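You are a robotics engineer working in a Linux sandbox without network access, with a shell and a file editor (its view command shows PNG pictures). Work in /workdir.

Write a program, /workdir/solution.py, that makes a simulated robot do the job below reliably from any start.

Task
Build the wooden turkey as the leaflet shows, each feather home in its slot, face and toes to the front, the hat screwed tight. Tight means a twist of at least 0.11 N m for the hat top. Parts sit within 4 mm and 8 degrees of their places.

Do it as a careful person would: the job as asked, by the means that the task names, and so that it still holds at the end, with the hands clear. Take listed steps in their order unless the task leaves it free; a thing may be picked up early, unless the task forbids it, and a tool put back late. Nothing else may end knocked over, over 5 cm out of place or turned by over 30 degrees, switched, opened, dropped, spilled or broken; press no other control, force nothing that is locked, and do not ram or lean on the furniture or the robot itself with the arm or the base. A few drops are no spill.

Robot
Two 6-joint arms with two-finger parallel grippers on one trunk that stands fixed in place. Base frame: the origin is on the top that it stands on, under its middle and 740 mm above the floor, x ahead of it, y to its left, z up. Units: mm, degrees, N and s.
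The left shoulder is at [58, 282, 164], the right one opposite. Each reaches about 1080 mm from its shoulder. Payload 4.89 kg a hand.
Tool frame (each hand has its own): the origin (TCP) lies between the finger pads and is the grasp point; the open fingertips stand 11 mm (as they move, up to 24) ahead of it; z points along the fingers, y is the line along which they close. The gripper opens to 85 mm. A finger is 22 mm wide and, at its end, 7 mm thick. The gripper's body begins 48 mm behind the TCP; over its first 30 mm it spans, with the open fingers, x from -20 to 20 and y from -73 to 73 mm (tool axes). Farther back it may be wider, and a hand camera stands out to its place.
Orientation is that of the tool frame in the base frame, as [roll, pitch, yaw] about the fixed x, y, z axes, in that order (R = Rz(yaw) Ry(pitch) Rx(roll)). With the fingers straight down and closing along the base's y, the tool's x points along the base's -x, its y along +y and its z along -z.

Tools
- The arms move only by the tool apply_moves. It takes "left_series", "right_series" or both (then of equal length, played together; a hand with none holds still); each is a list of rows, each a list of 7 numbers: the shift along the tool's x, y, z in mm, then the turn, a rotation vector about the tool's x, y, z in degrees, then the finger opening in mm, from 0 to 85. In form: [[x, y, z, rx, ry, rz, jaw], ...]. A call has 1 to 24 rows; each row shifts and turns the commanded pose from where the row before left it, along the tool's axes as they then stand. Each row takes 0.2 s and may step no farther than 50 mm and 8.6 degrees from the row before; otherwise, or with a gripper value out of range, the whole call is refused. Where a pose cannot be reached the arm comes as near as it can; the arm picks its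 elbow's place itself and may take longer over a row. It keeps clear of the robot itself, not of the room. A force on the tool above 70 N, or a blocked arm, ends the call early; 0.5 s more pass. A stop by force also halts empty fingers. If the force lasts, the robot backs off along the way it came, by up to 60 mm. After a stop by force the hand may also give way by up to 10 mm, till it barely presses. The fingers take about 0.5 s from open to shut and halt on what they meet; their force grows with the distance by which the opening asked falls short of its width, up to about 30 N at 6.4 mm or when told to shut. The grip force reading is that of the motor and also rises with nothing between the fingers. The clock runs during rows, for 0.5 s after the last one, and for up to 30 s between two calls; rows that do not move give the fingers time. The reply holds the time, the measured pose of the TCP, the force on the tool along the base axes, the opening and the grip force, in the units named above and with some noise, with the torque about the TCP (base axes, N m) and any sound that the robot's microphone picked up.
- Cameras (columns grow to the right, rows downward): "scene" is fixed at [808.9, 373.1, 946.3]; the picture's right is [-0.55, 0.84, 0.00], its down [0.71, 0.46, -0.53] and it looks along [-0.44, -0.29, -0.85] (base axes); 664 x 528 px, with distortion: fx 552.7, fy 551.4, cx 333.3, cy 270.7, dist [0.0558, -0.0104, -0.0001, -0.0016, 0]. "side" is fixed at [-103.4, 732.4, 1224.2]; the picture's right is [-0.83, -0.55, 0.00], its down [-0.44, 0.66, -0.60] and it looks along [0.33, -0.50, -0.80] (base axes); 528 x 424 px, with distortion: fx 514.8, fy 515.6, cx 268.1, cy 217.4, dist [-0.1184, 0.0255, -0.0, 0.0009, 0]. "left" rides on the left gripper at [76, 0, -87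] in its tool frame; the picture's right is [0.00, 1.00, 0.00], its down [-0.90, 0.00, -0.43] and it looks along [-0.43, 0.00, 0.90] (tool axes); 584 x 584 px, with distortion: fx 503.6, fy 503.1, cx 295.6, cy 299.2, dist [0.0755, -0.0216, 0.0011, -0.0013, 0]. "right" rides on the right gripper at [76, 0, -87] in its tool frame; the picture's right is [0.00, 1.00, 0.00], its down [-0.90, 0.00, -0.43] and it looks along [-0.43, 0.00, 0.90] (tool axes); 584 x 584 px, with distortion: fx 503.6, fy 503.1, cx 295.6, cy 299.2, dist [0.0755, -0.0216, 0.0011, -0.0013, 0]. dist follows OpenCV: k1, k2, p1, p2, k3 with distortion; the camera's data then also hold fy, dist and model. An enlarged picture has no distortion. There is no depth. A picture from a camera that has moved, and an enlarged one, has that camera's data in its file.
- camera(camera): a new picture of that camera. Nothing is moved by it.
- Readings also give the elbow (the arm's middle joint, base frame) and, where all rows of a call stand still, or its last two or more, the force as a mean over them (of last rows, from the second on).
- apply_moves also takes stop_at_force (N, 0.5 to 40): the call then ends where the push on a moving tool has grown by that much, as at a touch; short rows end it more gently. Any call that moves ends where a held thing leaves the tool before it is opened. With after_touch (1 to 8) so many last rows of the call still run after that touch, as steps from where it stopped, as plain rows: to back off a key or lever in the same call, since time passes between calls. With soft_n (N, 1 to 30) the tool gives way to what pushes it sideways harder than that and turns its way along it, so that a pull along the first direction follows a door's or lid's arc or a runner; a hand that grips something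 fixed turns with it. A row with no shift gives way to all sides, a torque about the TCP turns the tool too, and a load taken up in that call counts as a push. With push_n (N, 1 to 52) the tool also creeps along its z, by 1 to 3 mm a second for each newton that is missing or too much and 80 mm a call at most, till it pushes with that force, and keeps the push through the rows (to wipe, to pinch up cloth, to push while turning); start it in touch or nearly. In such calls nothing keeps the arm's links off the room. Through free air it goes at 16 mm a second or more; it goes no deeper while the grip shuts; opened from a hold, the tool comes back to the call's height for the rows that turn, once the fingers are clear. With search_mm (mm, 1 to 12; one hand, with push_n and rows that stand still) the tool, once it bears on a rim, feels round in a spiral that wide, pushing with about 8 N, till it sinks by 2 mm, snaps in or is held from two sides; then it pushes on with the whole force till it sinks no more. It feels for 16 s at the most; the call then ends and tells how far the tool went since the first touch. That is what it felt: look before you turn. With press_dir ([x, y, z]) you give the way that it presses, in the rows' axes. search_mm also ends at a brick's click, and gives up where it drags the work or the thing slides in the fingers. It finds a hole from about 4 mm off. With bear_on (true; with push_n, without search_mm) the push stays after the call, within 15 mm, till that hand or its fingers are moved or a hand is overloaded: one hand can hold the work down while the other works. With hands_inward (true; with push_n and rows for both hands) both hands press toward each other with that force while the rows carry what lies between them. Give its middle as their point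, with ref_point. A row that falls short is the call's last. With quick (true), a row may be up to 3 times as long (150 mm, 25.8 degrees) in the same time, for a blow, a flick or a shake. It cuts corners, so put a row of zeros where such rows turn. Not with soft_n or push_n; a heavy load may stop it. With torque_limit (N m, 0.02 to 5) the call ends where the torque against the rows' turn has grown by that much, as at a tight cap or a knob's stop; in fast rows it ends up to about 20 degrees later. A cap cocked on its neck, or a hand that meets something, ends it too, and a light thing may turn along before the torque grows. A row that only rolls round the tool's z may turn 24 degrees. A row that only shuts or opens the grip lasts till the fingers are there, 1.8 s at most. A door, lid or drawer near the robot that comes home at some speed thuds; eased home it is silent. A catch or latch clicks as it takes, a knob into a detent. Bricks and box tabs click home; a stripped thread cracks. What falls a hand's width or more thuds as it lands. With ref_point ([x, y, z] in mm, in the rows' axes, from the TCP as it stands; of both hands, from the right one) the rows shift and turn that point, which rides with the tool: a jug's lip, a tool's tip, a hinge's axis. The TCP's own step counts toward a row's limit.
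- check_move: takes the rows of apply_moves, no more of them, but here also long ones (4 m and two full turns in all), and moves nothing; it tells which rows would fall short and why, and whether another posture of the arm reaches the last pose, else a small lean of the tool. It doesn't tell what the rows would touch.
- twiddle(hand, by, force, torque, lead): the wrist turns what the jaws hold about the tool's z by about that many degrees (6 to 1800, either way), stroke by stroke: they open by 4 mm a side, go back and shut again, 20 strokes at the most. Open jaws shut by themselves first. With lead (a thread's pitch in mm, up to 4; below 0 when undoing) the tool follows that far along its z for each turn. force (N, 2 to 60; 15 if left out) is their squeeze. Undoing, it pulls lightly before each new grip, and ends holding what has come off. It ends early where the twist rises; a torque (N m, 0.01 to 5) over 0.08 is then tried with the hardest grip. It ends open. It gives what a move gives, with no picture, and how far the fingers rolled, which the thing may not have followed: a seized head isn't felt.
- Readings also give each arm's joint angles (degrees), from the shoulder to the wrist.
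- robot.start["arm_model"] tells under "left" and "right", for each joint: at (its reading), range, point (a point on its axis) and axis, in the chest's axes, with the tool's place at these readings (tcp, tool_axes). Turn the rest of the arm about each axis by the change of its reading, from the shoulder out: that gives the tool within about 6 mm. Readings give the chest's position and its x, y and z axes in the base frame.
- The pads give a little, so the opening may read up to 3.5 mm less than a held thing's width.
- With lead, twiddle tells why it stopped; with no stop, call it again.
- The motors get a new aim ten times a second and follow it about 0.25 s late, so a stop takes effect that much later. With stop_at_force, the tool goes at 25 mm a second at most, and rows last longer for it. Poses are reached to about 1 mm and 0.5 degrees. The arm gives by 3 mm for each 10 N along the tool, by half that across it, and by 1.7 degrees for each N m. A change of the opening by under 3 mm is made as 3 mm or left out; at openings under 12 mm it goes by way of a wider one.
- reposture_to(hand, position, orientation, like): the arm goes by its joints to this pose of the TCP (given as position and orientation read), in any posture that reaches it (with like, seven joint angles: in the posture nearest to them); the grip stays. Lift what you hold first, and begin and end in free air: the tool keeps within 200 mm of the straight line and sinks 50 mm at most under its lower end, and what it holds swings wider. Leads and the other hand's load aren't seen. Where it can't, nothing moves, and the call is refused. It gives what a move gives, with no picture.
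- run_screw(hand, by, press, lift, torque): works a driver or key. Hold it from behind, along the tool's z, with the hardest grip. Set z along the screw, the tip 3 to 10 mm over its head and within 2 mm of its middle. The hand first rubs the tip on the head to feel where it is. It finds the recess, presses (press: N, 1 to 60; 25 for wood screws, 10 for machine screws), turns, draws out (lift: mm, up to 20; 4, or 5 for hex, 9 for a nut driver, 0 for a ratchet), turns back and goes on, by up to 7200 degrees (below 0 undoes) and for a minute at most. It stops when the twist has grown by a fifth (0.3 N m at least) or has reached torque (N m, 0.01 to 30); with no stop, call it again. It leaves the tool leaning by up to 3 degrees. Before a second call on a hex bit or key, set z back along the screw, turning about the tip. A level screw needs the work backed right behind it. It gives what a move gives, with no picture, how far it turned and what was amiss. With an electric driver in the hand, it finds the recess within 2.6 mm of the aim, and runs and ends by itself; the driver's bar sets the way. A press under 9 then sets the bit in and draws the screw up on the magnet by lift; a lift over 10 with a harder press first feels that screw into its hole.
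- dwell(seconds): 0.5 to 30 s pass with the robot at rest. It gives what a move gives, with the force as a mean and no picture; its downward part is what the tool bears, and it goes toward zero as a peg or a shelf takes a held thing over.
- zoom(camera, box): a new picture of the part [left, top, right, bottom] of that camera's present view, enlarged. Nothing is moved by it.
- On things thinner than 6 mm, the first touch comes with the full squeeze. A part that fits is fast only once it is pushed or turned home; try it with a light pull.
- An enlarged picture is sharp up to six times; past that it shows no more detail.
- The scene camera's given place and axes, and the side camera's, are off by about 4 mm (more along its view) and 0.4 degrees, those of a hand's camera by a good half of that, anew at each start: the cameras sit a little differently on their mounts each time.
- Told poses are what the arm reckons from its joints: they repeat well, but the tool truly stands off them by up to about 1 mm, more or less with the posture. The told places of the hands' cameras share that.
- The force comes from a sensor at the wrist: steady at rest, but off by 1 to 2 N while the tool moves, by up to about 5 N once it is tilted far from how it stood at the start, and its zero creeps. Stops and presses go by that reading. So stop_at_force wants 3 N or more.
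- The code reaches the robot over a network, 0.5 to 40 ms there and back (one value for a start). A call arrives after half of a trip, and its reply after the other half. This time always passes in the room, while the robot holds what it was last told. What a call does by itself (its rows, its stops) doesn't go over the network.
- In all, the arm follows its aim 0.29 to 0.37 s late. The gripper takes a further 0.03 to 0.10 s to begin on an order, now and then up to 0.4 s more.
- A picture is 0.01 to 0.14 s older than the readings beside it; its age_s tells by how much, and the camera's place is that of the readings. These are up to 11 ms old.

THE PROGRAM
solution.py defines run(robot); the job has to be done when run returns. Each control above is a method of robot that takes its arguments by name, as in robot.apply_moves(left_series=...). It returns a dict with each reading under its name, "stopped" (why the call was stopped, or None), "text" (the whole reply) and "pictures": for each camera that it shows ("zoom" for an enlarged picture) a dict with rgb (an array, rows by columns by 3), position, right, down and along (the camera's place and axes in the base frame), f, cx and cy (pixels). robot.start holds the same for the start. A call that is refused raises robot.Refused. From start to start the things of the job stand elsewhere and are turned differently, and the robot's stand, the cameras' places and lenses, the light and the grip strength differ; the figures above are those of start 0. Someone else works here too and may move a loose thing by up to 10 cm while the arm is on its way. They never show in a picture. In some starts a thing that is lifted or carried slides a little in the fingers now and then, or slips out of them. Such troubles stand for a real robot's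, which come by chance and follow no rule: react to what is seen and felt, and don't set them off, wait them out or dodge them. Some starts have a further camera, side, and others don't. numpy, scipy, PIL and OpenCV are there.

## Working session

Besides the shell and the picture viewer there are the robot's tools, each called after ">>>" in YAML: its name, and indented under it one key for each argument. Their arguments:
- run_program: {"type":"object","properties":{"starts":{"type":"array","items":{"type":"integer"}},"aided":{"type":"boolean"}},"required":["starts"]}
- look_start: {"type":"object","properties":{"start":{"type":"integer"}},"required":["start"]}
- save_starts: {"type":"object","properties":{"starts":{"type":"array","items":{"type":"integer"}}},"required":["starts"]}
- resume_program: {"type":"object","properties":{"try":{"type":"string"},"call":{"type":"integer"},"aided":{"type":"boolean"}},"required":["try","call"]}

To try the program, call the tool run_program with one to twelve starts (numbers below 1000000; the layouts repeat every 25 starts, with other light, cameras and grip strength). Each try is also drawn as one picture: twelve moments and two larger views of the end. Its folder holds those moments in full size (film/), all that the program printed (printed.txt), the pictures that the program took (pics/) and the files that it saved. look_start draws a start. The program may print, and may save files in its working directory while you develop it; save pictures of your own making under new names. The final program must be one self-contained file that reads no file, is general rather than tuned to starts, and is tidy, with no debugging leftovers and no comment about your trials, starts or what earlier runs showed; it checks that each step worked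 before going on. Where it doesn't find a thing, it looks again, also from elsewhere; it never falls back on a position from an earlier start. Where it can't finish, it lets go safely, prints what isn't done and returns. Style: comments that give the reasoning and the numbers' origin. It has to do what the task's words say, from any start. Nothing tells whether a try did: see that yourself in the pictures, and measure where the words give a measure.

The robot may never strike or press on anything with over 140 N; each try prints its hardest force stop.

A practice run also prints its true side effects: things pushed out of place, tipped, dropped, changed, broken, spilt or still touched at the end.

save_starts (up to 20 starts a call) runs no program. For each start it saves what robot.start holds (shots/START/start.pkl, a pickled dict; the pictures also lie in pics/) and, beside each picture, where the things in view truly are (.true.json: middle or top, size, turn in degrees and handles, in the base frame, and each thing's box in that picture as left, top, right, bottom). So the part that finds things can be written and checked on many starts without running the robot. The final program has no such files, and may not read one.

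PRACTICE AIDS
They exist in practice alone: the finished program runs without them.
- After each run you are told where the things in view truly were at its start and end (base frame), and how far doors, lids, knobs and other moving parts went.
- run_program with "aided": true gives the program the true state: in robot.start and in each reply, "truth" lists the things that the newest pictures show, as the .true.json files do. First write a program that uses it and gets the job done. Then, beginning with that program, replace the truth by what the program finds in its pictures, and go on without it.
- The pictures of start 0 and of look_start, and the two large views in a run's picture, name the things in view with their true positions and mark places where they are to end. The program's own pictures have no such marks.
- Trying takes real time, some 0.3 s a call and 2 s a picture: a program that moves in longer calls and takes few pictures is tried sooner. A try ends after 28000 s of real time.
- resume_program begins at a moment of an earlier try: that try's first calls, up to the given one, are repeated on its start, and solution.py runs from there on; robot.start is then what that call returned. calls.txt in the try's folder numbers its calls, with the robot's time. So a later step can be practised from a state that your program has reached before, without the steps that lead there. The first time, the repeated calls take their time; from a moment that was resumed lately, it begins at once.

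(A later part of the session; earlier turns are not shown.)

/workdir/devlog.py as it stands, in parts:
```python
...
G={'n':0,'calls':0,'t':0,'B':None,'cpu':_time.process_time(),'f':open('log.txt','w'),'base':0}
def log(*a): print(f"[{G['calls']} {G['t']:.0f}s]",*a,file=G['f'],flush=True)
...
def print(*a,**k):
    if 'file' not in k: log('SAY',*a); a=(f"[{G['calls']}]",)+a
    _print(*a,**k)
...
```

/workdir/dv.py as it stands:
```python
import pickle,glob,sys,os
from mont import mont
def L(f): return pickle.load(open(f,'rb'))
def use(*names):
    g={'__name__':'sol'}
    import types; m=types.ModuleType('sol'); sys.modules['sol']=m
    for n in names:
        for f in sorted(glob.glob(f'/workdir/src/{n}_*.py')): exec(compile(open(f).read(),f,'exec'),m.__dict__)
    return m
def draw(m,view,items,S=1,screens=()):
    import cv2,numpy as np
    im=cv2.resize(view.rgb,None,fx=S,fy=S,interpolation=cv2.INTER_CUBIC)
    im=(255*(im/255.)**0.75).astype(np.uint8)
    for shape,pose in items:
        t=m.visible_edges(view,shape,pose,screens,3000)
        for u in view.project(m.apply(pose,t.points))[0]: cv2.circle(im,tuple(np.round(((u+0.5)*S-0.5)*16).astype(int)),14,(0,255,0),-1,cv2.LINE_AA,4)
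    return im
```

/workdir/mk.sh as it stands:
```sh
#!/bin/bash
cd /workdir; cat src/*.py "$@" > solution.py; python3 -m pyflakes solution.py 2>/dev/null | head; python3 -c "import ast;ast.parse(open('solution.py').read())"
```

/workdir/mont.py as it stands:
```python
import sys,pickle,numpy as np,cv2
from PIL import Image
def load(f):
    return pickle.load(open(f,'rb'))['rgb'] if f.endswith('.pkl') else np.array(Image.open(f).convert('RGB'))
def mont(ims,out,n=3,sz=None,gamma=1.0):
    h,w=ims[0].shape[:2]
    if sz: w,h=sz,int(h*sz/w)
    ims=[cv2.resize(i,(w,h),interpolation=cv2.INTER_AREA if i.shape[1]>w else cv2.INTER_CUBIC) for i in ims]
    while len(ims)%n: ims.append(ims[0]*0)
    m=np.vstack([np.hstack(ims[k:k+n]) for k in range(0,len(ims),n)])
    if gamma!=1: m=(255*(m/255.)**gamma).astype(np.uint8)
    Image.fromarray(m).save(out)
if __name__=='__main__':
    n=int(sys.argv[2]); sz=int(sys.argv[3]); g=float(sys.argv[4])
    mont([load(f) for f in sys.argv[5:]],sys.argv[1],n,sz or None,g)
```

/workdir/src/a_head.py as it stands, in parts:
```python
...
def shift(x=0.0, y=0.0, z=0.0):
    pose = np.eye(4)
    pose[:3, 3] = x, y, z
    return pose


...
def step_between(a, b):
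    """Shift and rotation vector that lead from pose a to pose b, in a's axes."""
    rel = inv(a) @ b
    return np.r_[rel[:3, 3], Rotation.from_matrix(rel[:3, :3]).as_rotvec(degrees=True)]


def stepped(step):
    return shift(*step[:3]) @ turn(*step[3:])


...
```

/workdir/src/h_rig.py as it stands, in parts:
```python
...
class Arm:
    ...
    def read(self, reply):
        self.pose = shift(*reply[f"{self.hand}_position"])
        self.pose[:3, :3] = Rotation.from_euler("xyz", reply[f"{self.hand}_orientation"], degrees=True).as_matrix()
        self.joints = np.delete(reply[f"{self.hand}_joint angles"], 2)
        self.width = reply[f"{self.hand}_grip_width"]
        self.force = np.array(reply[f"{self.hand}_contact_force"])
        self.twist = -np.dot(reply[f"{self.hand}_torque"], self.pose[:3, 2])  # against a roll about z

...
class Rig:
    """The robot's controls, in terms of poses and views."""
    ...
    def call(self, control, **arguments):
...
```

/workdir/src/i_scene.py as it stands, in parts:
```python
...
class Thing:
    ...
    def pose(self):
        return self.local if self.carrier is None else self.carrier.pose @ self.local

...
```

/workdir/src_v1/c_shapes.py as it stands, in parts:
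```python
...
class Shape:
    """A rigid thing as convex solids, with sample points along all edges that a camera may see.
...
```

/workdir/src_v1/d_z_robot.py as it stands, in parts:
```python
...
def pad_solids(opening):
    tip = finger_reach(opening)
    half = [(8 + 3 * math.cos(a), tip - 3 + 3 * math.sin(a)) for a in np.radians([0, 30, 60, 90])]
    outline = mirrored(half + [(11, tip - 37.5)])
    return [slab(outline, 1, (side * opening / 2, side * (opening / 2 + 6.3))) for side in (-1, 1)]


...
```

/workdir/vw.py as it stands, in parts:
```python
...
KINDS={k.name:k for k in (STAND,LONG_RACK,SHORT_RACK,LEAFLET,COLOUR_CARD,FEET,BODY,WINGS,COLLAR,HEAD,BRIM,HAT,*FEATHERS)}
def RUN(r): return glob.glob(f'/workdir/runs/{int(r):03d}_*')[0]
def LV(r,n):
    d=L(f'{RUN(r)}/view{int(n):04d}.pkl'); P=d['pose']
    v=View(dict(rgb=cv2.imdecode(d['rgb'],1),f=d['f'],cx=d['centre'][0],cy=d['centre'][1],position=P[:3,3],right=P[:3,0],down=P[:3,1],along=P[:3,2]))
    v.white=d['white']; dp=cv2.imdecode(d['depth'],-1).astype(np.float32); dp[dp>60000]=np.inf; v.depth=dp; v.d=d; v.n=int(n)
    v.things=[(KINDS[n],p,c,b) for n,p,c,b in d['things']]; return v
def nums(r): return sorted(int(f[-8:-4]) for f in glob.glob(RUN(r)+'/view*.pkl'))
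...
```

```bash
cd /workdir && ls runs | tail -6; cat > lg.sh <<'E'
#!/bin/bash
# lg.sh RUN[_startS] [from] [to]: the log between two calls
r=$1; case $r in *_*) d=$(printf %03d ${r%_*})_start${r#*_};; *) d=$(printf %03d $r)_*;; esac
awk -v a=${2:-0} -v b=${3:-99999} '{n=substr($1,2)+0} n>=a && n<=b' /workdir/runs/$d/log.txt | cut -c1-${W:-200}
E
cat > rs.sh <<'E'
#!/bin/bash
# rs.sh RUN[_S] CALL [extras]: solution that resumes from the state saved at that call
cd /workdir; r=$1; case $r in *_*) d=$(printf %03d ${r%_*})_start${r#*_};; *) d=$(printf %03d $r)_*;; esac
f=$(ls runs/$d/state$(printf %04d $2).pkl) || exit 1
python3 -c "print('RESUME=($2,%r)'%open('$f','rb').read())" > /tmp/resume.py; shift; shift; ./mk.sh /tmp/resume.py devlog.py "$@"
E
python3 - <<'E'
s=open('/workdir/vw.py').read()
s=s.replace("def RUN(r): return glob.glob(f'/workdir/runs/{int(r):03d}_*')[0]","def RUN(r):\n    a,_,b=str(r).partition('_'); return glob.glob(f'/workdir/runs/{int(a):03d}_'+(f'start{b}' if b else '*'))[0]")
open('/workdir/vw.py','w').write(s)
E
./lg.sh 22_4 100 175
```

```text
020_start0
021_start0
022_start2
022_start4
022_start5
022_start6
[101 162s]   follow stand True 0.71 n324 s0.56 [ 0.1  0.  -0.1]
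[102 162s]   in seat long orange feather 0.67 n163 [ 0.1 -0.3  2.7 -0.  -1.3 -0.1]
[102 162s] PICK long orange feather left (288,228,7;-104) for long orange feather in slot 6 grip cost 0.0 w 8 open 28 cpu 38
[105 169s]   follow long rack True 0.78 n179 s0.60 [4.4 0.1 0.6]
[105 169s]   in seat long orange feather 0.59 n73 [-0.3 -0.  -5.5  0.2 -1.2 -0.2]
[107 171s]   follow long rack True 0.80 n181 s0.61 [0.2 0.3 0. ]
[108 173s]   feel short 1.0 F [ 0.4 -0.7  0.4]
[109 175s]   jaw 0 -> 8.1 twist before 0.01
[110 177s]   way right None 1.6s
[113 186s]   follow stand True 0.64 n311 s0.44 [3.4 1.8 0.1]
[114 186s]   sight thing 0.71 n150 [-0.5  0.   0.   0.2  0.1  0.2] tip 0.5
[114 186s]   sight other 0.69 n644 [ 0.8 -0.1  0.  -0.1  0.  -0. ] tip 0.8
[116 188s]   follow stand True 0.64 n308 s0.44 [-0.6 -0.3  0.1]
[117 188s]   sight thing 0.66 n155 [ 0.2 -0.   0.  -0.   0.   0.2] tip 0.3
[117 188s]   sight other 0.67 n564 [ 0.7  0.  -0.  -0.1  0.  -0.1] tip 0.7
[119 190s]   feel short 22.6 F [ 2.5  0.  -0.6]
[119 190s]   sink long orange feather in slot 6 to 0: 20.3
[119 190s] SAY Trying again: the long orange feather did not go in.
[123 199s]   show other 0.30 n133 [ 1.5 -0.  -0.2 -0.  -0.1  0. ] tip 1.5
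[123 199s]   SHOWN [ 0.7 -0.  -3.1 -0.  -0.2  0. ]
[123 199s]   way right None 1.8s
[126 209s]   follow stand True 0.69 n326 s0.55 [ 2.1  0.2 -0. ]
[127 209s]   sight thing 0.87 n151 [ 0.   0.1 -0.  -0.2 -0.  -0. ] tip 0.5
[127 209s]   sight other 0.69 n597 [ 0.1 -0.  -0.5 -0.  -0.2 -0.1] tip 0.5
[129 211s]   follow stand True 0.71 n327 s0.56 [-0.4  0.1  0.1]
[130 211s]   sight thing 0.88 n150 [ 0.2  0.   0.   0.  -0.  -0. ] tip 0.2
[130 211s]   sight other 0.68 n563 [-0.1 -0.  -0.6 -0.  -0.2 -0. ] tip 0.6
[132 214s]   feel short 5.3 F [ 1.2 -0.4  0.5]
[133 215s]   feel short 5.1 F [ 1.2 -0.4  0.7]
[133 215s]   sink long orange feather in slot 6 to 0: 3.1
[133 215s] SAY Trying again: the long orange feather did not go in.
[137 225s]   show other 0.30 n133 [ 1.7 -0.   0.1  0.  -0.1  0. ] tip 1.7
[137 225s]   SHOWN [-0.3 -0.   4.3 -0.  -0.8 -0. ]
[137 225s]   way right None 1.9s
[140 234s]   follow stand True 0.65 n309 s0.48 [-1.9  0.2  0.1]
[141 234s]   sight thing 0.59 n147 [-0.3 -0.1  0.  -0.  -0.1 -0.5] tip 0.5
[141 234s]   sight other 0.69 n634 [ 0.2 -0.2  0.4 -0.1  0.   0. ] tip 0.4
[143 235s]   follow stand True 0.65 n307 s0.46 [-0.2 -0.  -0. ]
[144 235s]   sight thing 0.62 n146 [-0.8  0.2  0.   0.3 -0.   0.5] tip 1.0
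[144 235s]   sight other 0.70 n576 [ 0.2 -0.1  0.2 -0.1  0.   0. ] tip 0.3
[146 239s]   feel short 5.6 F [ 1.6 -0.7  0.2]
[147 240s]   feel short 6.2 F [ 1.7 -0.8  0.3]
[147 240s]   sink long orange feather in slot 6 to 0: 4.2
[147 240s] SAY Trying again: the long orange feather did not go in.
[151 248s]   show other 0.31 n133 [ 1.7 -0.  -0.1 -0.  -0.   0. ] tip 1.7
[151 248s]   SHOWN [ 1.  -0.   0.2 -0.1  0.2 -0. ]
[151 248s]   way right None 2.0s
[154 257s]   follow stand True 0.65 n310 s0.47 [-0.3  0.4 -0. ]
[155 257s]   sight thing 0.65 n149 [-0.5 -0.3  0.   0.2 -0.1 -0.1] tip 1.0
[155 257s]   sight other 0.69 n631 [ 0.5 -0.2  0.1 -0.1 -0.   0. ] tip 0.5
[157 258s]   follow stand True 0.64 n309 s0.45 [-0.7 -0.2 -0. ]
[158 258s]   sight thing 0.63 n148 [-1.2 -0.   0.  -0.1 -0.   0.3] tip 1.2
[158 258s]   sight other 0.70 n566 [ 0.5  0.1  0.3 -0.1  0.  -0. ] tip 0.6
[160 262s]   feel short 4.8 F [ 2.  -0.3  0.7]
[161 263s]   feel short 5.5 F [ 1.5 -1.1  0.6]
[161 263s]   sink long orange feather in slot 6 to 0: 3.5
[161 263s] SAY Trying again: the long orange feather did not go in.
[165 271s]   show other 0.31 n133 [ 1.6 -0.  -3.   0.   0.1  0. ] tip 3.4
[165 271s]   SHOWN [ 1.7 -0.   3.2 -0.  -0.4 -0. ]
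[167 274s]   follow long rack True 0.85 n194 s0.67 [-0.5 -0.4  0.1]
[168 274s]   sight thing 0.73 n146 [-0.7  0.   0.  -0.2  0.  -0.2] tip 0.8
[168 274s]   sight other 0.81 n287 [-0.1  0.   0.6  0.   0.1  0.1] tip 0.6
[170 276s]   follow long rack True 0.81 n183 s0.64 [ 0.3 -0.  -0.1]
[171 276s]   sight thing 0.73 n148 [-0.2  0.2  0.  -0.   0.1  0. ] tip 0.3
[171 276s]   sight other 0.78 n254 [-0.1  0.   0.5  0.1  0.1  0.1] tip 0.6
[173 279s]   feel short 0.9 F [-0.6  0.1  4.1]
[173 279s]   sink None to 0: -0.8
[174 280s]   jaw 14 -> 14.0 twist before -0.01
```

```bash
cd /workdir && ./lg.sh 22_5 26 130
```

```text
[26 26s]  search stand 0.44 (168,61,3;-92) views 10
[26 26s]  search long rack 0.35 (310,319,0;-104) views 10
[26 26s]  search short rack 0.61 (338,-229,0;87) views 10
[26 26s]  search colour card 0.60 (487,375,-2;8) views 10
[26 26s]  search leaflet 0.66 (432,-256,-1;-6) views 10
[26 26s]  search feet 0.64 (93,-147,1;35) views 10
[26 26s]  search body 0.51 (232,-109,1;81) views 10
[26 26s]  search wings 0.48 (394,34,0;31) views 10
[26 26s]  search head 0.43 (338,-56,3;103) views 10
[26 26s]  search brim 0.47 (222,544,-0;-4) views 10
[26 26s]  search hat 0.62 (164,-295,2;36) views 10
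[26 26s]  search collar 0.45 (-23,245,-0;32) views 10
[26 26s] PICK long red feather right (259,245,7;-104) for long red feather in slot 1 grip cost 1.0 w 8 open 28 cpu 21
[29 55s]   follow long rack True 0.73 n127 s0.54 [-1.8  2.5 -0.2]
[29 55s]   in seat long red feather 0.53 n60 [ 0.  -0.2 -3.5  0.1 -0.2  0.5]
[31 57s]   follow long rack True 0.85 n103 s0.60 [-0.3 -0.1  0.1]
[32 59s]   feel short 1.0 F [-0.7  0.   0.4]
[33 60s]   jaw 0 -> 8.0 twist before -0.01
[37 69s]  search stand 0.09 (142,111,-0;-20) views 1
[37 69s]   follow stand True 0.62 n291 s0.37 [-1.6  1.2  0.4]
[38 69s]   sight thing 0.41 n17 [-0.6  0.  -0.  -0.  -0.   0. ] tip 0.6
[38 69s]   sight other 0.61 n325 [-0.2  0.1 -1.   0.  -0.1 -0.1] tip 1.0
[40 71s]  search stand 0.09 (159,147,-1;-120) views 1
[40 71s]   follow stand True 0.61 n290 s0.36 [0.3 0.1 0.1]
[41 71s]   sight thing 0.44 n17 [ 0.   0.3  0.  -0.2  0.   0.1] tip 0.5
[41 71s]   sight other 0.60 n311 [-0.1  0.  -1.   0.  -0.1 -0.1] tip 1.0
[43 74s]   feel short 24.0 F [-0.3  0.1 -0.5]
[43 74s]   sink long red feather in slot 1 to 0: 21.8
[43 74s] SAY Trying again: the long red feather did not go in.
[47 82s]   show other 0.32 n132 [ 1.   0.   0.4  0.   0.  -0. ] tip 1.1
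[47 82s]   SHOWN [-2.1  0.   4.   0.   1.9  0. ]
[49 86s]   follow stand True 0.68 n290 s0.53 [ 0.6 -1.2 -0.4]
[50 86s]   sight thing 0.75 n22 [ 0.5 -0.3  0.   0.2  0.  -0.1] tip 0.8
[50 86s]   sight other 0.62 n337 [ 0.2  0.1 -1.8  0.2 -0.  -0. ] tip 1.8
[52 87s]   follow stand True 0.65 n286 s0.50 [-0.4 -0.3  0.1]
[53 87s]   sight thing 0.73 n23 [ 0.  -0.   0.   0.   0.  -0.1] tip 0.1
[53 87s]   sight other 0.63 n320 [-0.2 -0.1 -2.3  0.  -0.1  0. ] tip 2.3
[55 90s]   feel short 0.5 F [-0.6 -1.5  1.8]
[55 90s]   sink long red feather in slot 7 to 0: -2.0
[56 92s]   jaw 14 -> 14.0 twist before -0.00
[58 93s]   follow stand True 0.67 n299 s0.52 [ 0.9  0.6 -0.1]
[59 93s]   in seat long red feather 0.63 n119 [ 0.1 -0.3 -2.9  0.2  1.2  0.3]
[59 93s] PICK long red feather right (357,367,7;-104) for long red feather in slot 1 grip cost 1.0 w 8 open 28 cpu 24
[61 98s]  search long rack 0.33 (313,321,-1;-104) views 1
[61 98s]   follow long rack True 0.75 n62 s0.41 [0.  0.5 0.2]
[61 98s]   in seat long red feather 0.68 n84 [-0.3 -0.4 -4.2  0.  -1.6 -0.3]
[63 100s]   follow long rack True 0.75 n74 s0.46 [-0.2 -0.3 -0.1]
[64 102s]   feel short 0.7 F [ 0.4 -0.8  1.6]
[65 103s]   jaw 0 -> 8.0 twist before -0.02
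[66 105s]   way right None 0.5s
[66 105s]   way right None 0.5s
[66 105s]   way right None 1.0s
[66 105s]   way right None 1.1s
[66 105s]   way right None 1.1s
[66 105s]   way right None 1.3s
[66 105s]   way right None 1.3s
[66 105s]   way right None 1.5s
[66 105s]   way right None 1.8s
[66 105s]   way right None 2.2s
[66 105s]   way right None 0.8s
[66 105s]   way right None 2.1s
[66 105s]   way right None 2.1s
[66 105s]   way right None 0.5s
[66 105s]   way right None 0.7s
[66 105s]   way right None 0.5s
[66 105s]   way right None 0.5s
[66 105s] SAY Trying again: the right arm finds no free way.
[66 105s]   way right None 0.5s
[66 105s]   way right None 0.5s
[66 105s]   way right None 0.9s
[66 105s]   way right None 1.2s
[66 105s]   way right None 1.1s
[66 105s]   way right None 1.3s
[66 105s]   way right None 1.3s
[66 105s]   way right None 1.5s
[66 105s]   way right None 1.8s
[66 105s]   way right None 2.1s
[66 105s]   way right None 0.8s
[66 105s]   way right None 2.1s
[66 105s]   way right None 2.2s
[66 105s]   way right None 0.5s
[66 105s]   way right None 0.8s
[66 105s]   way right None 0.5s
[66 105s]   way right None 0.5s
[66 105s] SAY Trying again: the right arm finds no free way.
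[66 105s]   way right None 0.5s
[66 105s]   way right None 0.5s
[66 105s]   way right None 1.0s
[66 105s]   way right None 1.1s
[66 105s]   way right None 1.1s
[66 105s]   way right None 1.4s
[66 105s]   way right None 1.4s
[66 105s]   way right None 1.5s
[66 105s]   way right None 1.9s
[66 105s]   way right None 2.1s
[66 105s]   way right None 0.7s
[66 105s]   way right None 2.1s
[66 105s]   way right None 2.2s
[66 105s]   way right None 0.5s
[66 105s]   way right None 0.7s
[66 105s]   way right None 0.5s
[66 105s]   way right None 0.5s
[66 105s] SAY Trying again: the right arm finds no free way.
[66 105s]   way right None 0.5s
[66 105s]   way right None 0.5s
[66 105s]   way right None 1.0s
[66 105s]   way right None 1.1s
[66 105s]   way right None 1.2s
[66 105s]   way right None 1.4s
[66 105s]   way right None 1.4s
[66 105s]   way right None 1.5s
[66 105s]   way right None 1.9s
[66 105s]   way right None 2.2s
[66 105s]   way right None 0.8s
[66 105s]   way right None 2.2s
[66 105s]   way right None 2.3s
[66 105s]   way right None 0.5s
[66 105s]   way right None 0.8s
[66 105s]   way right None 0.5s
[66 105s]   way right None 0.5s
[66 105s] SAY Trying again: the right arm finds no free way.
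[66 105s]   way right 4 0.0s
[68 138s]   follow long rack True 0.83 n204 s0.67 [-0.4 -0.4 -0.1]
[69 138s]   sight thing 0.65 n234 [-0.6  0.2  0.   0.2  0.  -0.1] tip 0.6
[69 138s]   sight other 0.82 n420 [-0.   0.  -0.8 -0.1 -0.1  0. ] tip 0.8
[71 140s]   follow long rack True 0.83 n228 s0.68 [-0.2 -0.   0. ]
[72 140s]   sight thing 0.72 n231 [-0.3 -0.   0.   0.2  0.   0.1] tip 0.3
[72 140s]   sight other 0.81 n443 [-0.  -0.  -0.9  0.  -0.1  0. ] tip 0.9
[74 143s]   feel short 3.3 F [-0.2  0.   1.8]
[75 144s]   feel short 3.4 F [ 0.5 -1.2  7.8]
[75 144s]   sink None to 0: 1.4
[76 145s]   jaw 14 -> 14.0 twist before -0.00
[78 147s]   follow long rack True 0.80 n200 s0.66 [ 0.6  0.2 -0. ]
[79 147s]   in seat long red feather 0.68 n227 [ 0.2  0.2 -0.5  0.2  2.  -0.5]
[79 147s] PICK long red feather left (261,247,7;-104) for long red feather in slot 1 grip cost 2.3 w 8 open 28 cpu 105
[82 157s]   follow long rack True 0.56 n200 s0.46 [-5.5 -0.8 -0.3]
[82 157s]   in seat long red feather 0.31 n60 [-0.  -0.  -2.   0.1 -0.2 -1.1]
[84 159s]   follow long rack True 0.52 n200 s0.42 [-0.6 -0.4  0.2]
[85 161s]   feel short 0.8 F [ 1.2 -0.1  1.3]
[86 162s]   jaw 0 -> 8.0 twist before -0.01
[89 166s]  search stand 0.07 (134,95,0;-22) views 1
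[89 166s]   follow stand True 0.61 n258 s0.27 [-2.3 -1.1  0.2]
[90 166s]   sight thing 0.10 n16 [ 0.4  0.   0.   0.   0.  -0. ] tip 0.4
[90 166s] SAY Trying again: the long red feather has shifted in the fingers.
[94 175s]   show other 0.47 n133 [ 1.1  0.   0.7  0.  -0.   0. ] tip 1.3
[94 175s]   SHOWN [-10.8   0.   -9.1  -0.    4.5  -0. ]
[96 179s]  search long rack 0.43 (306,296,3;76) views 1
[96 179s]   follow long rack True 0.35 n157 s0.28 [0.8 0.3 0.3]
[97 179s]   sight thing 0.44 n39 [-0.1 -1.3 -0.  -0.3 -0.   0.7] tip 1.9
[97 179s]   sight other 0.47 n174 [-0.7 -0.3  0.2 -0.   0.  -0.1] tip 0.8
[99 181s]  search long rack 0.45 (312,323,4;-104) views 1
[99 181s]   follow long rack True 0.46 n165 s0.36 [ 0.5 -0.1  0.1]
[100 181s]   sight thing 0.55 n47 [ 0.1 -0.7 -0.   0.1  0.  -1.1] tip 0.9
[100 181s]   sight other 0.45 n164 [-0.8 -0.1  0.1 -0.   0.   0. ] tip 0.8
[102 185s]   feel short 19.5 F [ 1.2 -0.1  2.9]
[102 185s]   sink None to 0: 18.0
[102 185s] SAY Trying again: the long red feather did not go in.
[106 192s]   show other 0.48 n131 [0.8 0.  0.6 0.  0.  0. ] tip 1.0
[106 192s]   SHOWN [ 0.4 -0.  -0.6 -0.  -0.2 -0. ]
[108 196s]  search long rack 0.39 (306,296,3;76) views 1
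[108 196s]   follow long rack True 0.34 n158 s0.26 [ 1.1  0.4 -0. ]
[109 196s]   sight thing 0.72 n61 [ 0.2 -0.3  0.  -0.2  0.  -0.2] tip 0.4
[109 196s]   sight other 0.47 n172 [-0.6 -0.4  0.2 -0.   0.  -0.1] tip 0.7
[111 199s]  search long rack 0.45 (312,323,4;-104) views 1
[111 199s]   follow long rack True 0.45 n177 s0.35 [0.4 0.4 0.2]
[112 199s]   sight thing 0.68 n62 [ 0.   0.2  0.  -0.2  0.  -0.3] tip 1.0
[112 199s]   sight other 0.44 n181 [-0.8 -0.2  0.3 -0.   0.   0.2] tip 0.8
[114 202s]   feel short 20.6 F [1.4 0.3 2.3]
[114 202s]   sink None to 0: 18.8
[114 202s] SAY Trying again: the long red feather did not go in.
[118 209s]   show other 0.50 n131 [ 1.1 -0.   0.6  0.  -0.   0. ] tip 1.3
[118 209s]   SHOWN [-0.1 -0.  -0.1 -0.  -0.1 -0. ]
[120 214s]  search long rack 0.46 (313,323,4;-104) views 1
[120 214s]   follow long rack True 0.53 n185 s0.42 [ 1.1  0.4 -0.8]
[121 214s]   sight thing 0.71 n62 [-0.1 -0.1 -0.   0.  -0.  -0. ] tip 0.1
[121 214s]   sight other 0.48 n186 [-0.3 -0.1  0.7  0.   0.1  0. ] tip 0.8
[123 216s]  search long rack 0.48 (312,323,5;-104) views 1
[123 216s]   follow long rack True 0.48 n185 s0.38 [-0.7 -0.4  0.7]
[124 216s]   sight thing 0.70 n63 [ 0.4  0.1  0.  -0.1  0.  -0.1] tip 0.6
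[124 216s]   sight other 0.47 n188 [-0.3 -0.   0.1 -0.   0.  -0. ] tip 0.3
[126 219s]   feel short 21.4 F [ 1.8 -0.2  2.1]
[126 219s]   sink None to 0: 19.1
[126 219s] SAY Trying again: the long red feather did not go in.
[130 226s]   show other 0.48 n129 [ 1.  -0.   0.7  0.   0.1  0. ] tip 1.2
[130 226s]   SHOWN [-0.7 -0.   0.4 -0.  -0.1 -0. ]
```

```bash
cd /workdir && python3 vw.py 22_5 82 84 90 94 96 100
```

```text
(no output)
```

View /workdir/v/a.png

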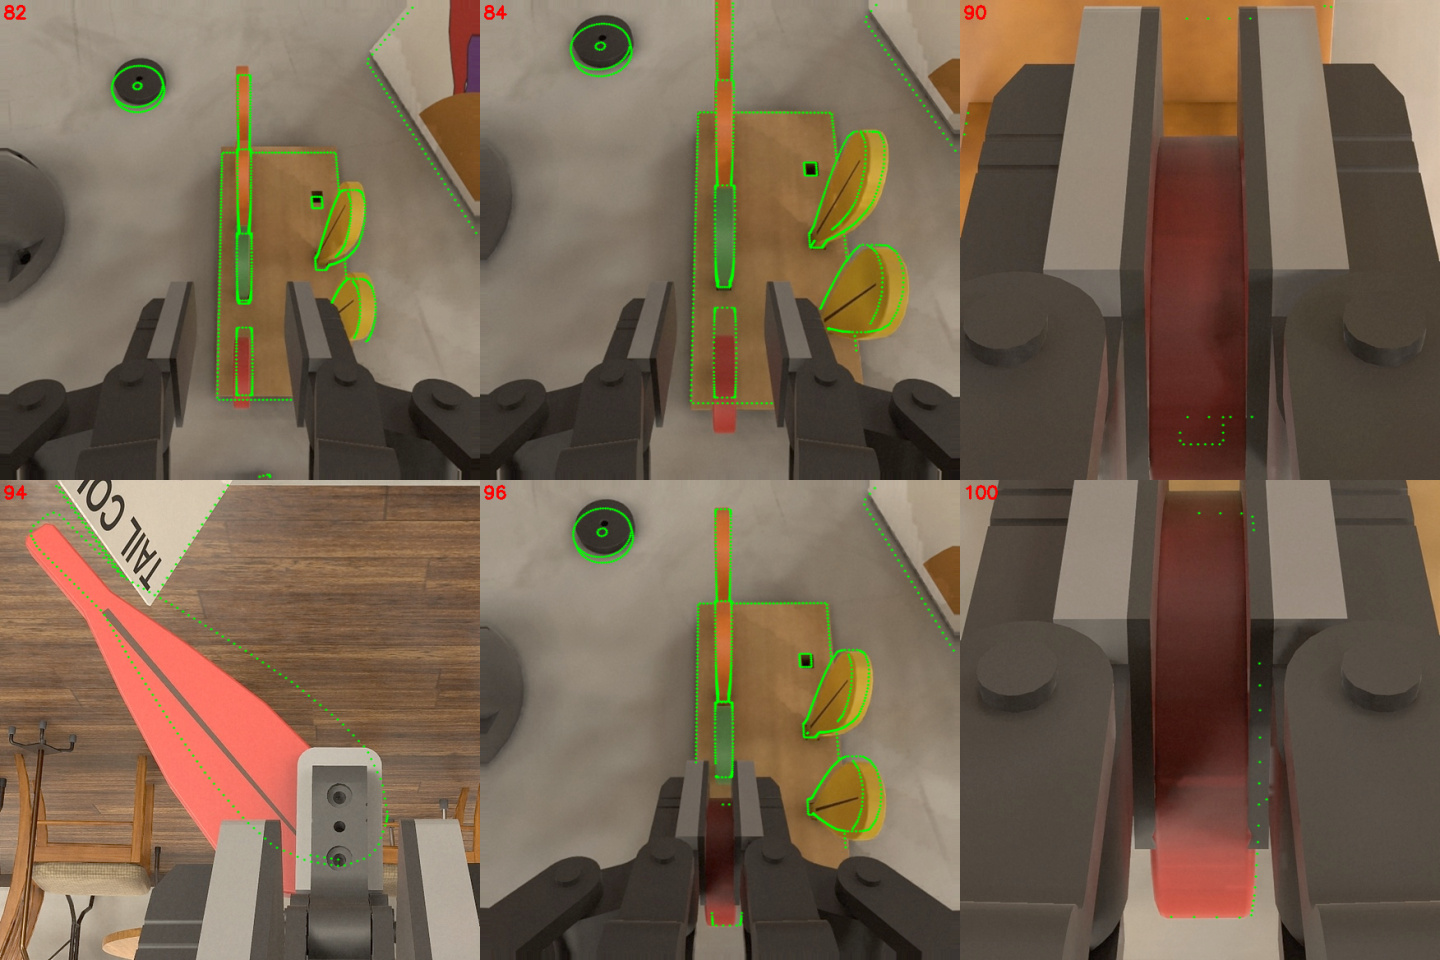

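```bash
cd /workdir && cat > t22.py <<'E'
from vw import *
for r in ('21','22_2','22_4','22_5','22_6'):
    s=L(sorted(glob.glob(RUN(r)+'/state*.pkl'))[2])
    print(r,[(h,step_between(np.eye(4),a['lens'])) for h,a in s['arms'].items()], nums(r)[:4])
E
python3 t22.py; ls runs/022_start5/pics | head; cat dv.py
```

```text
21 [('left', array([-0.35,  2.67,  1.9 , -0.05, -0.04,  0.1 ])), ('right', array([ 0.94, -1.94,  2.12,  0.01,  0.05,  0.04]))] [3, 6, 8, 10]
22_2 [('left', array([ 1.16,  2.09, -3.83, -0.  , -0.08, -0.03])), ('right', array([-0.52,  0.52,  0.4 , -0.02,  0.01,  0.01]))] [3, 6, 8, 10]
22_4 [('left', array([ 1.98, -0.83,  0.64,  0.01,  0.01,  0.08])), ('right', array([-0.12,  0.24, -2.83,  0.03, -0.15, -0.04]))] [3, 6, 8, 10]
22_5 [('left', array([-0.47,  1.29, -3.47, -0.  ,  0.06,  0.15])), ('right', array([-0.97, -1.01,  3.41,  0.01,  0.05,  0.28]))] [3, 6, 8, 10]
22_6 [('left', array([ 0.99,  1.46, -0.63, -0.07,  0.08, -0.03])), ('right', array([ 0.83,  0.94,  0.38, -0.06, -0.  , -0.09]))] [3, 6, 8, 10]
000_left.json
000_left.png
000_right.json
000_right.png
000_scene.json
000_scene.png
000_side.json
000_side.png
002_left.json
002_left.png
import pickle,glob,sys,os
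from mont import mont
def L(f): return pickle.load(open(f,'rb'))
def use(*names):
    g={'__name__':'sol'}
    import types; m=types.ModuleType('sol'); sys.modules['sol']=m
    for n in names:
        for f in sorted(glob.glob(f'/workdir/src/{n}_*.py')): exec(compile(open(f).read(),f,'exec'),m.__dict__)
    return m
def draw(m,view,items,S=1,screens=()):
    import cv2,numpy as np
    im=cv2.resize(view.rgb,None,fx=S,fy=S,interpolation=cv2.INTER_CUBIC)
    im=(255*(im/255.)**0.75).astype(np.uint8)
    for shape,pose in items:
        t=m.visible_edges(view,shape,pose,screens,3000)
        for u in view.project(m.apply(pose,t.points))[0]: cv2.circle(im,tuple(np.round(((u+0.5)*S-0.5)*16).astype(int)),14,(0,255,0),-1,cv2.LINE_AA,4)
    return im
```

```bash
cd /workdir && ls runs/022_start5/pics | sed -n 9,20p; cat runs/022_start5/pics/003_zoom.json; cat > t23.py <<'E'
from vw import *
ims=[]
for r,n in (('22_5',3),('22_5',6),('22_4',6)):
    v=LV(r,n); s=L(sorted(glob.glob(RUN(r)+'/state*.pkl'))[2]); lens=s['arms'][v.d['hand']]['lens']
    v.pose=v.pose@lens
    ims.append(draw(m,v,[(Shape(pad_solids(v.d['width']),pitch=1.0),v.d['tool'])],2))
mont(ims[:2],'v/a.png',2,900,1.0)
E
python3 t23.py
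```

```text
002_left.json
002_left.png
003_zoom.json
003_zoom.png
005_right.json
005_right.png
006_zoom.json
006_zoom.png
009_left.json
009_left.png
011_left.json
011_left.png
{"position": [477.4, 82.4, 536.2], "right": [-0.0018, 1.0, -0.0026], "down": [0.9019, 0.0027, 0.4319], "along": [0.4319, -0.0017, -0.9019], "f": 534.6, "cx": 306.4, "cy": 311.2, "age_s": 0.037}
```

View /workdir/v/a.png

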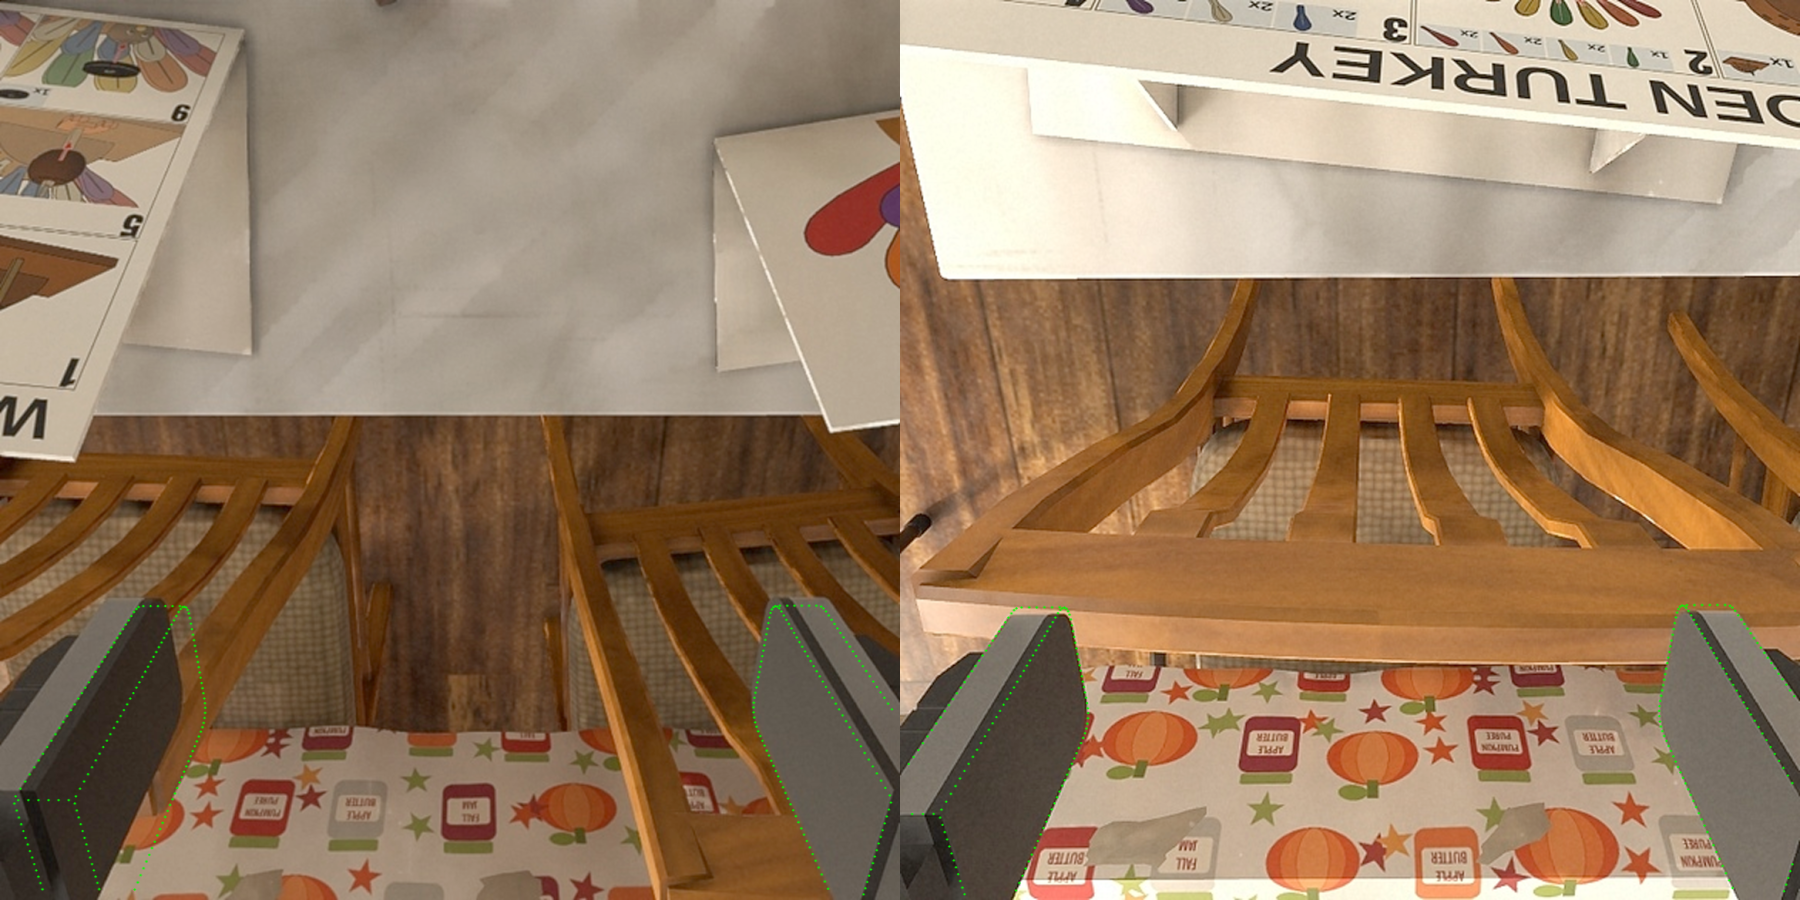

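```bash
cd /workdir && cat > t24.py <<'E'
from vw import *
for r in ('21','22_4'):
    prev=None
    for n in nums(r)[:70]:
        d=L(f'{RUN(r)}/view{n:04d}.pkl'); a=d['state']['arms'][d['hand']]
        if d['zoom'] and a['load'] is not None:
            loc=d['state']['things'][a['load']][1]
            print(r,n,d['hand'],'tool',step_between(a['aim'],d['tool']),'tip',step_between(a['aim']@loc,d['tool']@loc)[:3])
E
python3 t24.py; grep -n "" runs/021_start0/calls.txt | sed -n 36,44p | cut -c1-250
```

```text
21 36 left tool [ 0.2   0.98 -0.1  -0.03 -0.3   0.04] tip [-0.47 -1.07  0.06]
21 39 left tool [ 0.13  0.9  -0.45 -0.04 -0.05 -0.09] tip [ 0.14 -0.95  0.41]
21 49 left tool [0. 0. 0. 0. 0. 0.] tip [0. 0. 0.]
21 52 left tool [ 0.27  0.18  0.07  0.    0.08 -0.01] tip [ 0.42 -0.16 -0.14]
21 68 left tool [ 0.12  0.21 -0.35  0.23  0.2  -0.08] tip [-0.48 -0.26  0.38]
21 71 left tool [-0.05 -0.32  0.15  0.21  0.12  0.02] tip [-0.25 -0.79 -0.15]
21 88 left tool [0. 0. 0. 0. 0. 0.] tip [0. 0. 0.]
21 91 left tool [-0.29 -0.56  0.81  0.07  0.18  0.25] tip [-0.12 -0.74 -0.8 ]
21 100 left tool [-0.81 -0.45  0.29 -0.05  0.14 -0.11] tip [ 0.5  -0.34 -0.29]
21 103 left tool [0.11 0.38 0.1  0.1  0.01 0.02] tip [-0.13  0.15 -0.1 ]
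21 120 left tool [0. 0. 0. 0. 0. 0.] tip [0. 0. 0.]
21 123 left tool [ 1.08  0.12  0.28  0.02  0.13 -0.1 ] tip [ 1.39 -0.09 -0.28]
21 139 left tool [ 0.7   0.84 -0.15  0.04  0.2   0.13] tip [-1.16  0.74  0.15]
21 142 left tool [-0.06  0.74  0.4   0.15 -0.03  0.36] tip [ 0.13  0.39 -0.4 ]
21 158 left tool [ 0.19  0.04  0.14 -0.   -0.1   0.01] tip [ 0.04  0.05 -0.14]
21 161 left tool [ 0.83 -0.08 -0.22 -0.15 -0.14 -0.1 ] tip [-0.5   0.26  0.22]
22_4 39 right tool [-0.07  0.46  0.45 -0.18  0.   -0.09] tip [-0.06 -0.87 -0.45]
22_4 42 right tool [-0.23  0.34 -0.25 -0.21 -0.05 -0.24] tip [-0.34 -0.81  0.26]
22_4 51 right tool [ 0.3  -0.63  0.48  0.31  0.05  0.1 ] tip [ 0.45  1.35 -0.47]
22_4 54 right tool [0. 0. 0. 0. 0. 0.] tip [0. 0. 0.]
22_4 72 left tool [0. 0. 0. 0. 0. 0.] tip [0. 0. 0.]
22_4 75 left tool [-0.13 -0.07 -0.12 -0.11 -0.21 -0.27] tip [0.64 0.33 0.07]
22_4 93 right tool [0. 0. 0. 0. 0. 0.] tip [0. 0. 0.]
22_4 96 right tool [ 0.1  -0.08 -0.68 -0.19 -0.16 -0.02] tip [-0.26 -0.36  0.69]
22_4 114 left tool [ 0.74  0.59 -0.23 -0.15 -0.1   0.2 ] tip [ 0.51 -0.95  0.23]
22_4 117 left tool [ 0.39  0.67 -0.33 -0.   -0.01  0.28] tip [ 0.36 -0.68  0.33]
22_4 127 left tool [ 0.79  0.2  -0.41  0.02 -0.2  -0.02] tip [ 0.34 -0.15  0.41]
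22_4 130 left tool [ 0.36 -0.14 -1.   -0.11 -0.05 -0.21] tip [ 0.24 -0.1   1.  ]
22_4 141 left tool [0. 0. 0. 0. 0. 0.] tip [0. 0. 0.]
22_4 144 left tool [-0.17 -0.28 -0.04 -0.18  0.   -0.27] tip [-0.16 -0.15  0.04]
22_4 155 left tool [-0.29 -0.12  0.1   0.01  0.04  0.04] tip [-0.18  0.13 -0.11]
22_4 158 left tool [-0.02  0.49  0.62 -0.16 -0.14  0.26] tip [-0.32 -0.87 -0.62]
22_4 168 left tool [0.47 0.13 0.77 0.02 0.21 0.04] tip [ 1.   -0.07 -0.75]
22_4 171 left tool [ 0.28 -0.16  0.7   0.13  0.31  0.09] tip [ 1.02  0.48 -0.69]
36:36 59.9 s zoom
37:37 61.2 s apply_moves
38:38 61.2 s camera
39:39 61.4 s zoom
40:40 62.5 s apply_moves
41:41 63.8 s apply_moves
42:42 65.2 s apply_moves
43:43 68.5 s apply_moves
44:44 72.8 s apply_moves
```

```bash
cd /workdir && cat > x4.py <<'E'
def run(robot):
    np.set_printoptions(precision=2,suppress=True,linewidth=200)
    rig=Rig(robot); a=rig.arms['left']; P0=a.pose
    def show(tag,r,ref): print(tag,f"{r['time']:.1f}",step_between(ref,a.pose),(r['stopped'] or '')[-60:])
    for i in range(6): show('zero',rig.call('apply_moves',left_series=[[0,0,0,0,0,0,85]]),P0)
    for i in range(4): show('dwell',rig.call('dwell',seconds=0.5),P0)
    for i in range(4): show('zero3',rig.call('apply_moves',left_series=[[0,0,0,0,0,0,85]]*4),P0)
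    ref=P0
    for i in range(8):
        ref=ref@shift(z=-2); show('step',rig.call('apply_moves',left_series=[[0,0,-2,0,0,0,85]]),ref)
    r=rig.call('apply_moves',left_series=[[0,0,-20,0,0,0,85]]*2,stop_at_force=0.5); show('stop',r,ref); ref=a.pose
    for i in range(8):
        ref=ref@shift(z=-2); show('step',rig.call('apply_moves',left_series=[[0,0,-2,0,0,0,85]]),ref)
E
./mk.sh x4.py
```

```text
(no output)
```

>>> run_program:
  starts: [0]

```text
start 0: the program ran to its end; ended at 29 s after 31 calls; force stops 0; side effects: none; picture: runs/023_start0/film.png
truly, at the start (base frame, mm): turkey stand middle [245.0, 82.0, 81.0], turned -91.0 degrees; red feather middle [308.0, 331.0, 75.0], turned -107.0 degrees; orange feather middle [356.0, 492.0, 75.0], turned -107.0 degrees; yellow feather middle [393.0, 393.0, 75.0], turned -107.0 degrees; green feather middle [324.0, 385.0, 75.0], turned -107.0 degrees; yellow feather middle [377.0, 340.0, 75.0], turned -107.0 degrees; orange feather middle [340.0, 439.0, 75.0], turned -107.0 degrees; red feather middle [410.0, 447.0, 75.0], turned -107.0 degrees; purple feather middle [377.0, -163.0, 51.0], turned -62.0 degrees; cream feather middle [309.0, -172.0, 51.0], turned -62.0 degrees; blue feather middle [354.0, -121.0, 51.0], turned -62.0 degrees; blue feather middle [286.0, -130.0, 51.0], turned -62.0 degrees; cream feather middle [399.0, -206.0, 51.0], turned -62.0 degrees; purple feather middle [331.0, -214.0, 51.0], turned -62.0 degrees; orange feet middle [152.0, 276.0, 5.0], turned -6.0 degrees; turkey body middle [36.0, -280.0, 28.0], turned -138.0 degrees
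truly, at the end (base frame, mm): turkey stand middle [245.0, 82.0, 81.0], turned -91.0 degrees; red feather middle [308.0, 331.0, 75.0], turned -107.0 degrees; orange feather middle [356.0, 492.0, 75.0], turned -107.0 degrees; yellow feather middle [393.0, 393.0, 75.0], turned -107.0 degrees; green feather middle [324.0, 385.0, 75.0], turned -107.0 degrees; yellow feather middle [377.0, 340.0, 75.0], turned -107.0 degrees; orange feather middle [340.0, 439.0, 75.0], turned -107.0 degrees; red feather middle [410.0, 447.0, 75.0], turned -107.0 degrees; purple feather middle [377.0, -163.0, 51.0], turned -62.0 degrees; cream feather middle [309.0, -172.0, 51.0], turned -62.0 degrees; blue feather middle [354.0, -121.0, 51.0], turned -62.0 degrees; blue feather middle [286.0, -130.0, 51.0], turned -62.0 degrees; cream feather middle [399.0, -206.0, 51.0], turned -62.0 degrees; purple feather middle [331.0, -214.0, 51.0], turned -62.0 degrees; orange feet middle [152.0, 276.0, 5.0], turned -6.0 degrees; turkey body middle [36.0, -280.0, 28.0], turned -138.0 degrees
zero 0.9 [0. 0. 0. 0. 0. 0.] 
zero 1.7 [ 0.  -0.1  0.   0.   0.   0. ] 
zero 2.5 [ 0.  -0.1  0.1  0.   0.   0. ] 
zero 3.4 [ 0.  -0.1  0.   0.   0.   0. ] 
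zero 4.2 [ 0.  -0.1  0.   0.   0.   0. ] 
zero 5.0 [0. 0. 0. 0. 0. 0.] 
dwell 6.0 [ 0.  -0.1  0.   0.   0.   0. ] 
dwell 7.1 [0.  0.  0.1 0.  0.  0. ] 
dwell 8.1 [ 0.  -0.1  0.   0.   0.   0. ] 
dwell 9.1 [0. 0. 0. 0. 0. 0.] 
zero3 10.5 [0. 0. 0. 0. 0. 0.] 
zero3 12.0 [0. 0. 0. 0. 0. 0.] 
zero3 13.4 [0. 0. 0. 0. 0. 0.] 
zero3 14.8 [ 0.  -0.1  0.1  0.   0.   0. ] 
step 15.7 [-0.   0.1  0.1  0.  -0.1 -0. ] 
step 16.5 [-0.1  0.1 -0.2  0.  -0.1 -0. ] 
step 17.3 [-0.1 -0.1  0.   0.  -0.1 -0. ] 
step 18.1 [-0.   0.2  0.   0.  -0.1 -0. ] 
step 19.0 [ 0.1 -0.1  0.   0.   0.   0. ] 
step 19.8 [0.1 0.2 0.  0.  0.  0. ] 
step 20.6 [ 0.3 -0.1 -0.1  0.   0.   0. ] 
step 21.5 [-0.1 -0.1  0.1  0.  -0.1 -0. ] 
stop 22.5 [-0.2 -0.1 -2.5  0.  -0.1 -0. ] ose now lies on the row's line, as far along as the tool got
step 23.3 [ 0.2  0.  -0.   0.   0.   0. ] 
step 24.2 [ 0.19  0.1  -0.1  -0.    0.1   0.  ] 
step 25.0 [ 0.29  0.    0.1  -0.    0.1   0.  ] 
step 25.8 [0.19 0.   0.1  0.   0.   0.  ] 
step 26.7 [ 0.28  0.   -0.    0.    0.    0.  ] 
step 27.5 [ 0.18 -0.1   0.1   0.    0.    0.  ] 
step 28.3 [ 0.08 -0.1  -0.1   0.    0.    0.  ] 
step 29.1 [ 0.07  0.    0.1  -0.    0.1   0.  ]
```

```bash
cd /workdir && cat > x4.py <<'E'
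def run(robot):
    np.set_printoptions(precision=1,suppress=True,linewidth=200)
    rig=Rig(robot); a=rig.arms['left']; G={'ref':a.pose}
    def mv(tag,rows,**k):
        r=rig.call('apply_moves',left_series=[list(map(float,x))+[85] for x in rows],**k)
        for x in rows: G['ref']=G['ref']@stepped(np.array(x,float))
        if r['stopped']: print(r['stopped']); 
        return tag+' '+str(step_between(G['ref'],a.pose).round(1)+0)
    for s in (1,-1,1,-1,1,-1):
        print(mv('long',[[0,0,-40*s,0,0,0]]*2+[[0]*6]), mv('zero',[[0]*6]), mv('0.3',[[0,0,.3,0,0,0]]), mv('2',[[0,0,2,0,0,0]]))
    for s in (1,-1,1,-1,1,-1):
        print(mv('long',[[0,0,-40*s,0,0,0]]*2+[[0,0,1,0,0,0]]*2), mv('5',[[0,0,5,0,0,0]]), mv('10x1',[[0,0,1,0,0,0]]*10), mv('feel 5x5',[[0,0,-5,0,0,0]]*5,stop_at_force=8))
    print(mv('stop',[[0,0,-20,0,0,0]]*2,stop_at_force=0.5))
E
./mk.sh x4.py
```

```text
(no output)
```

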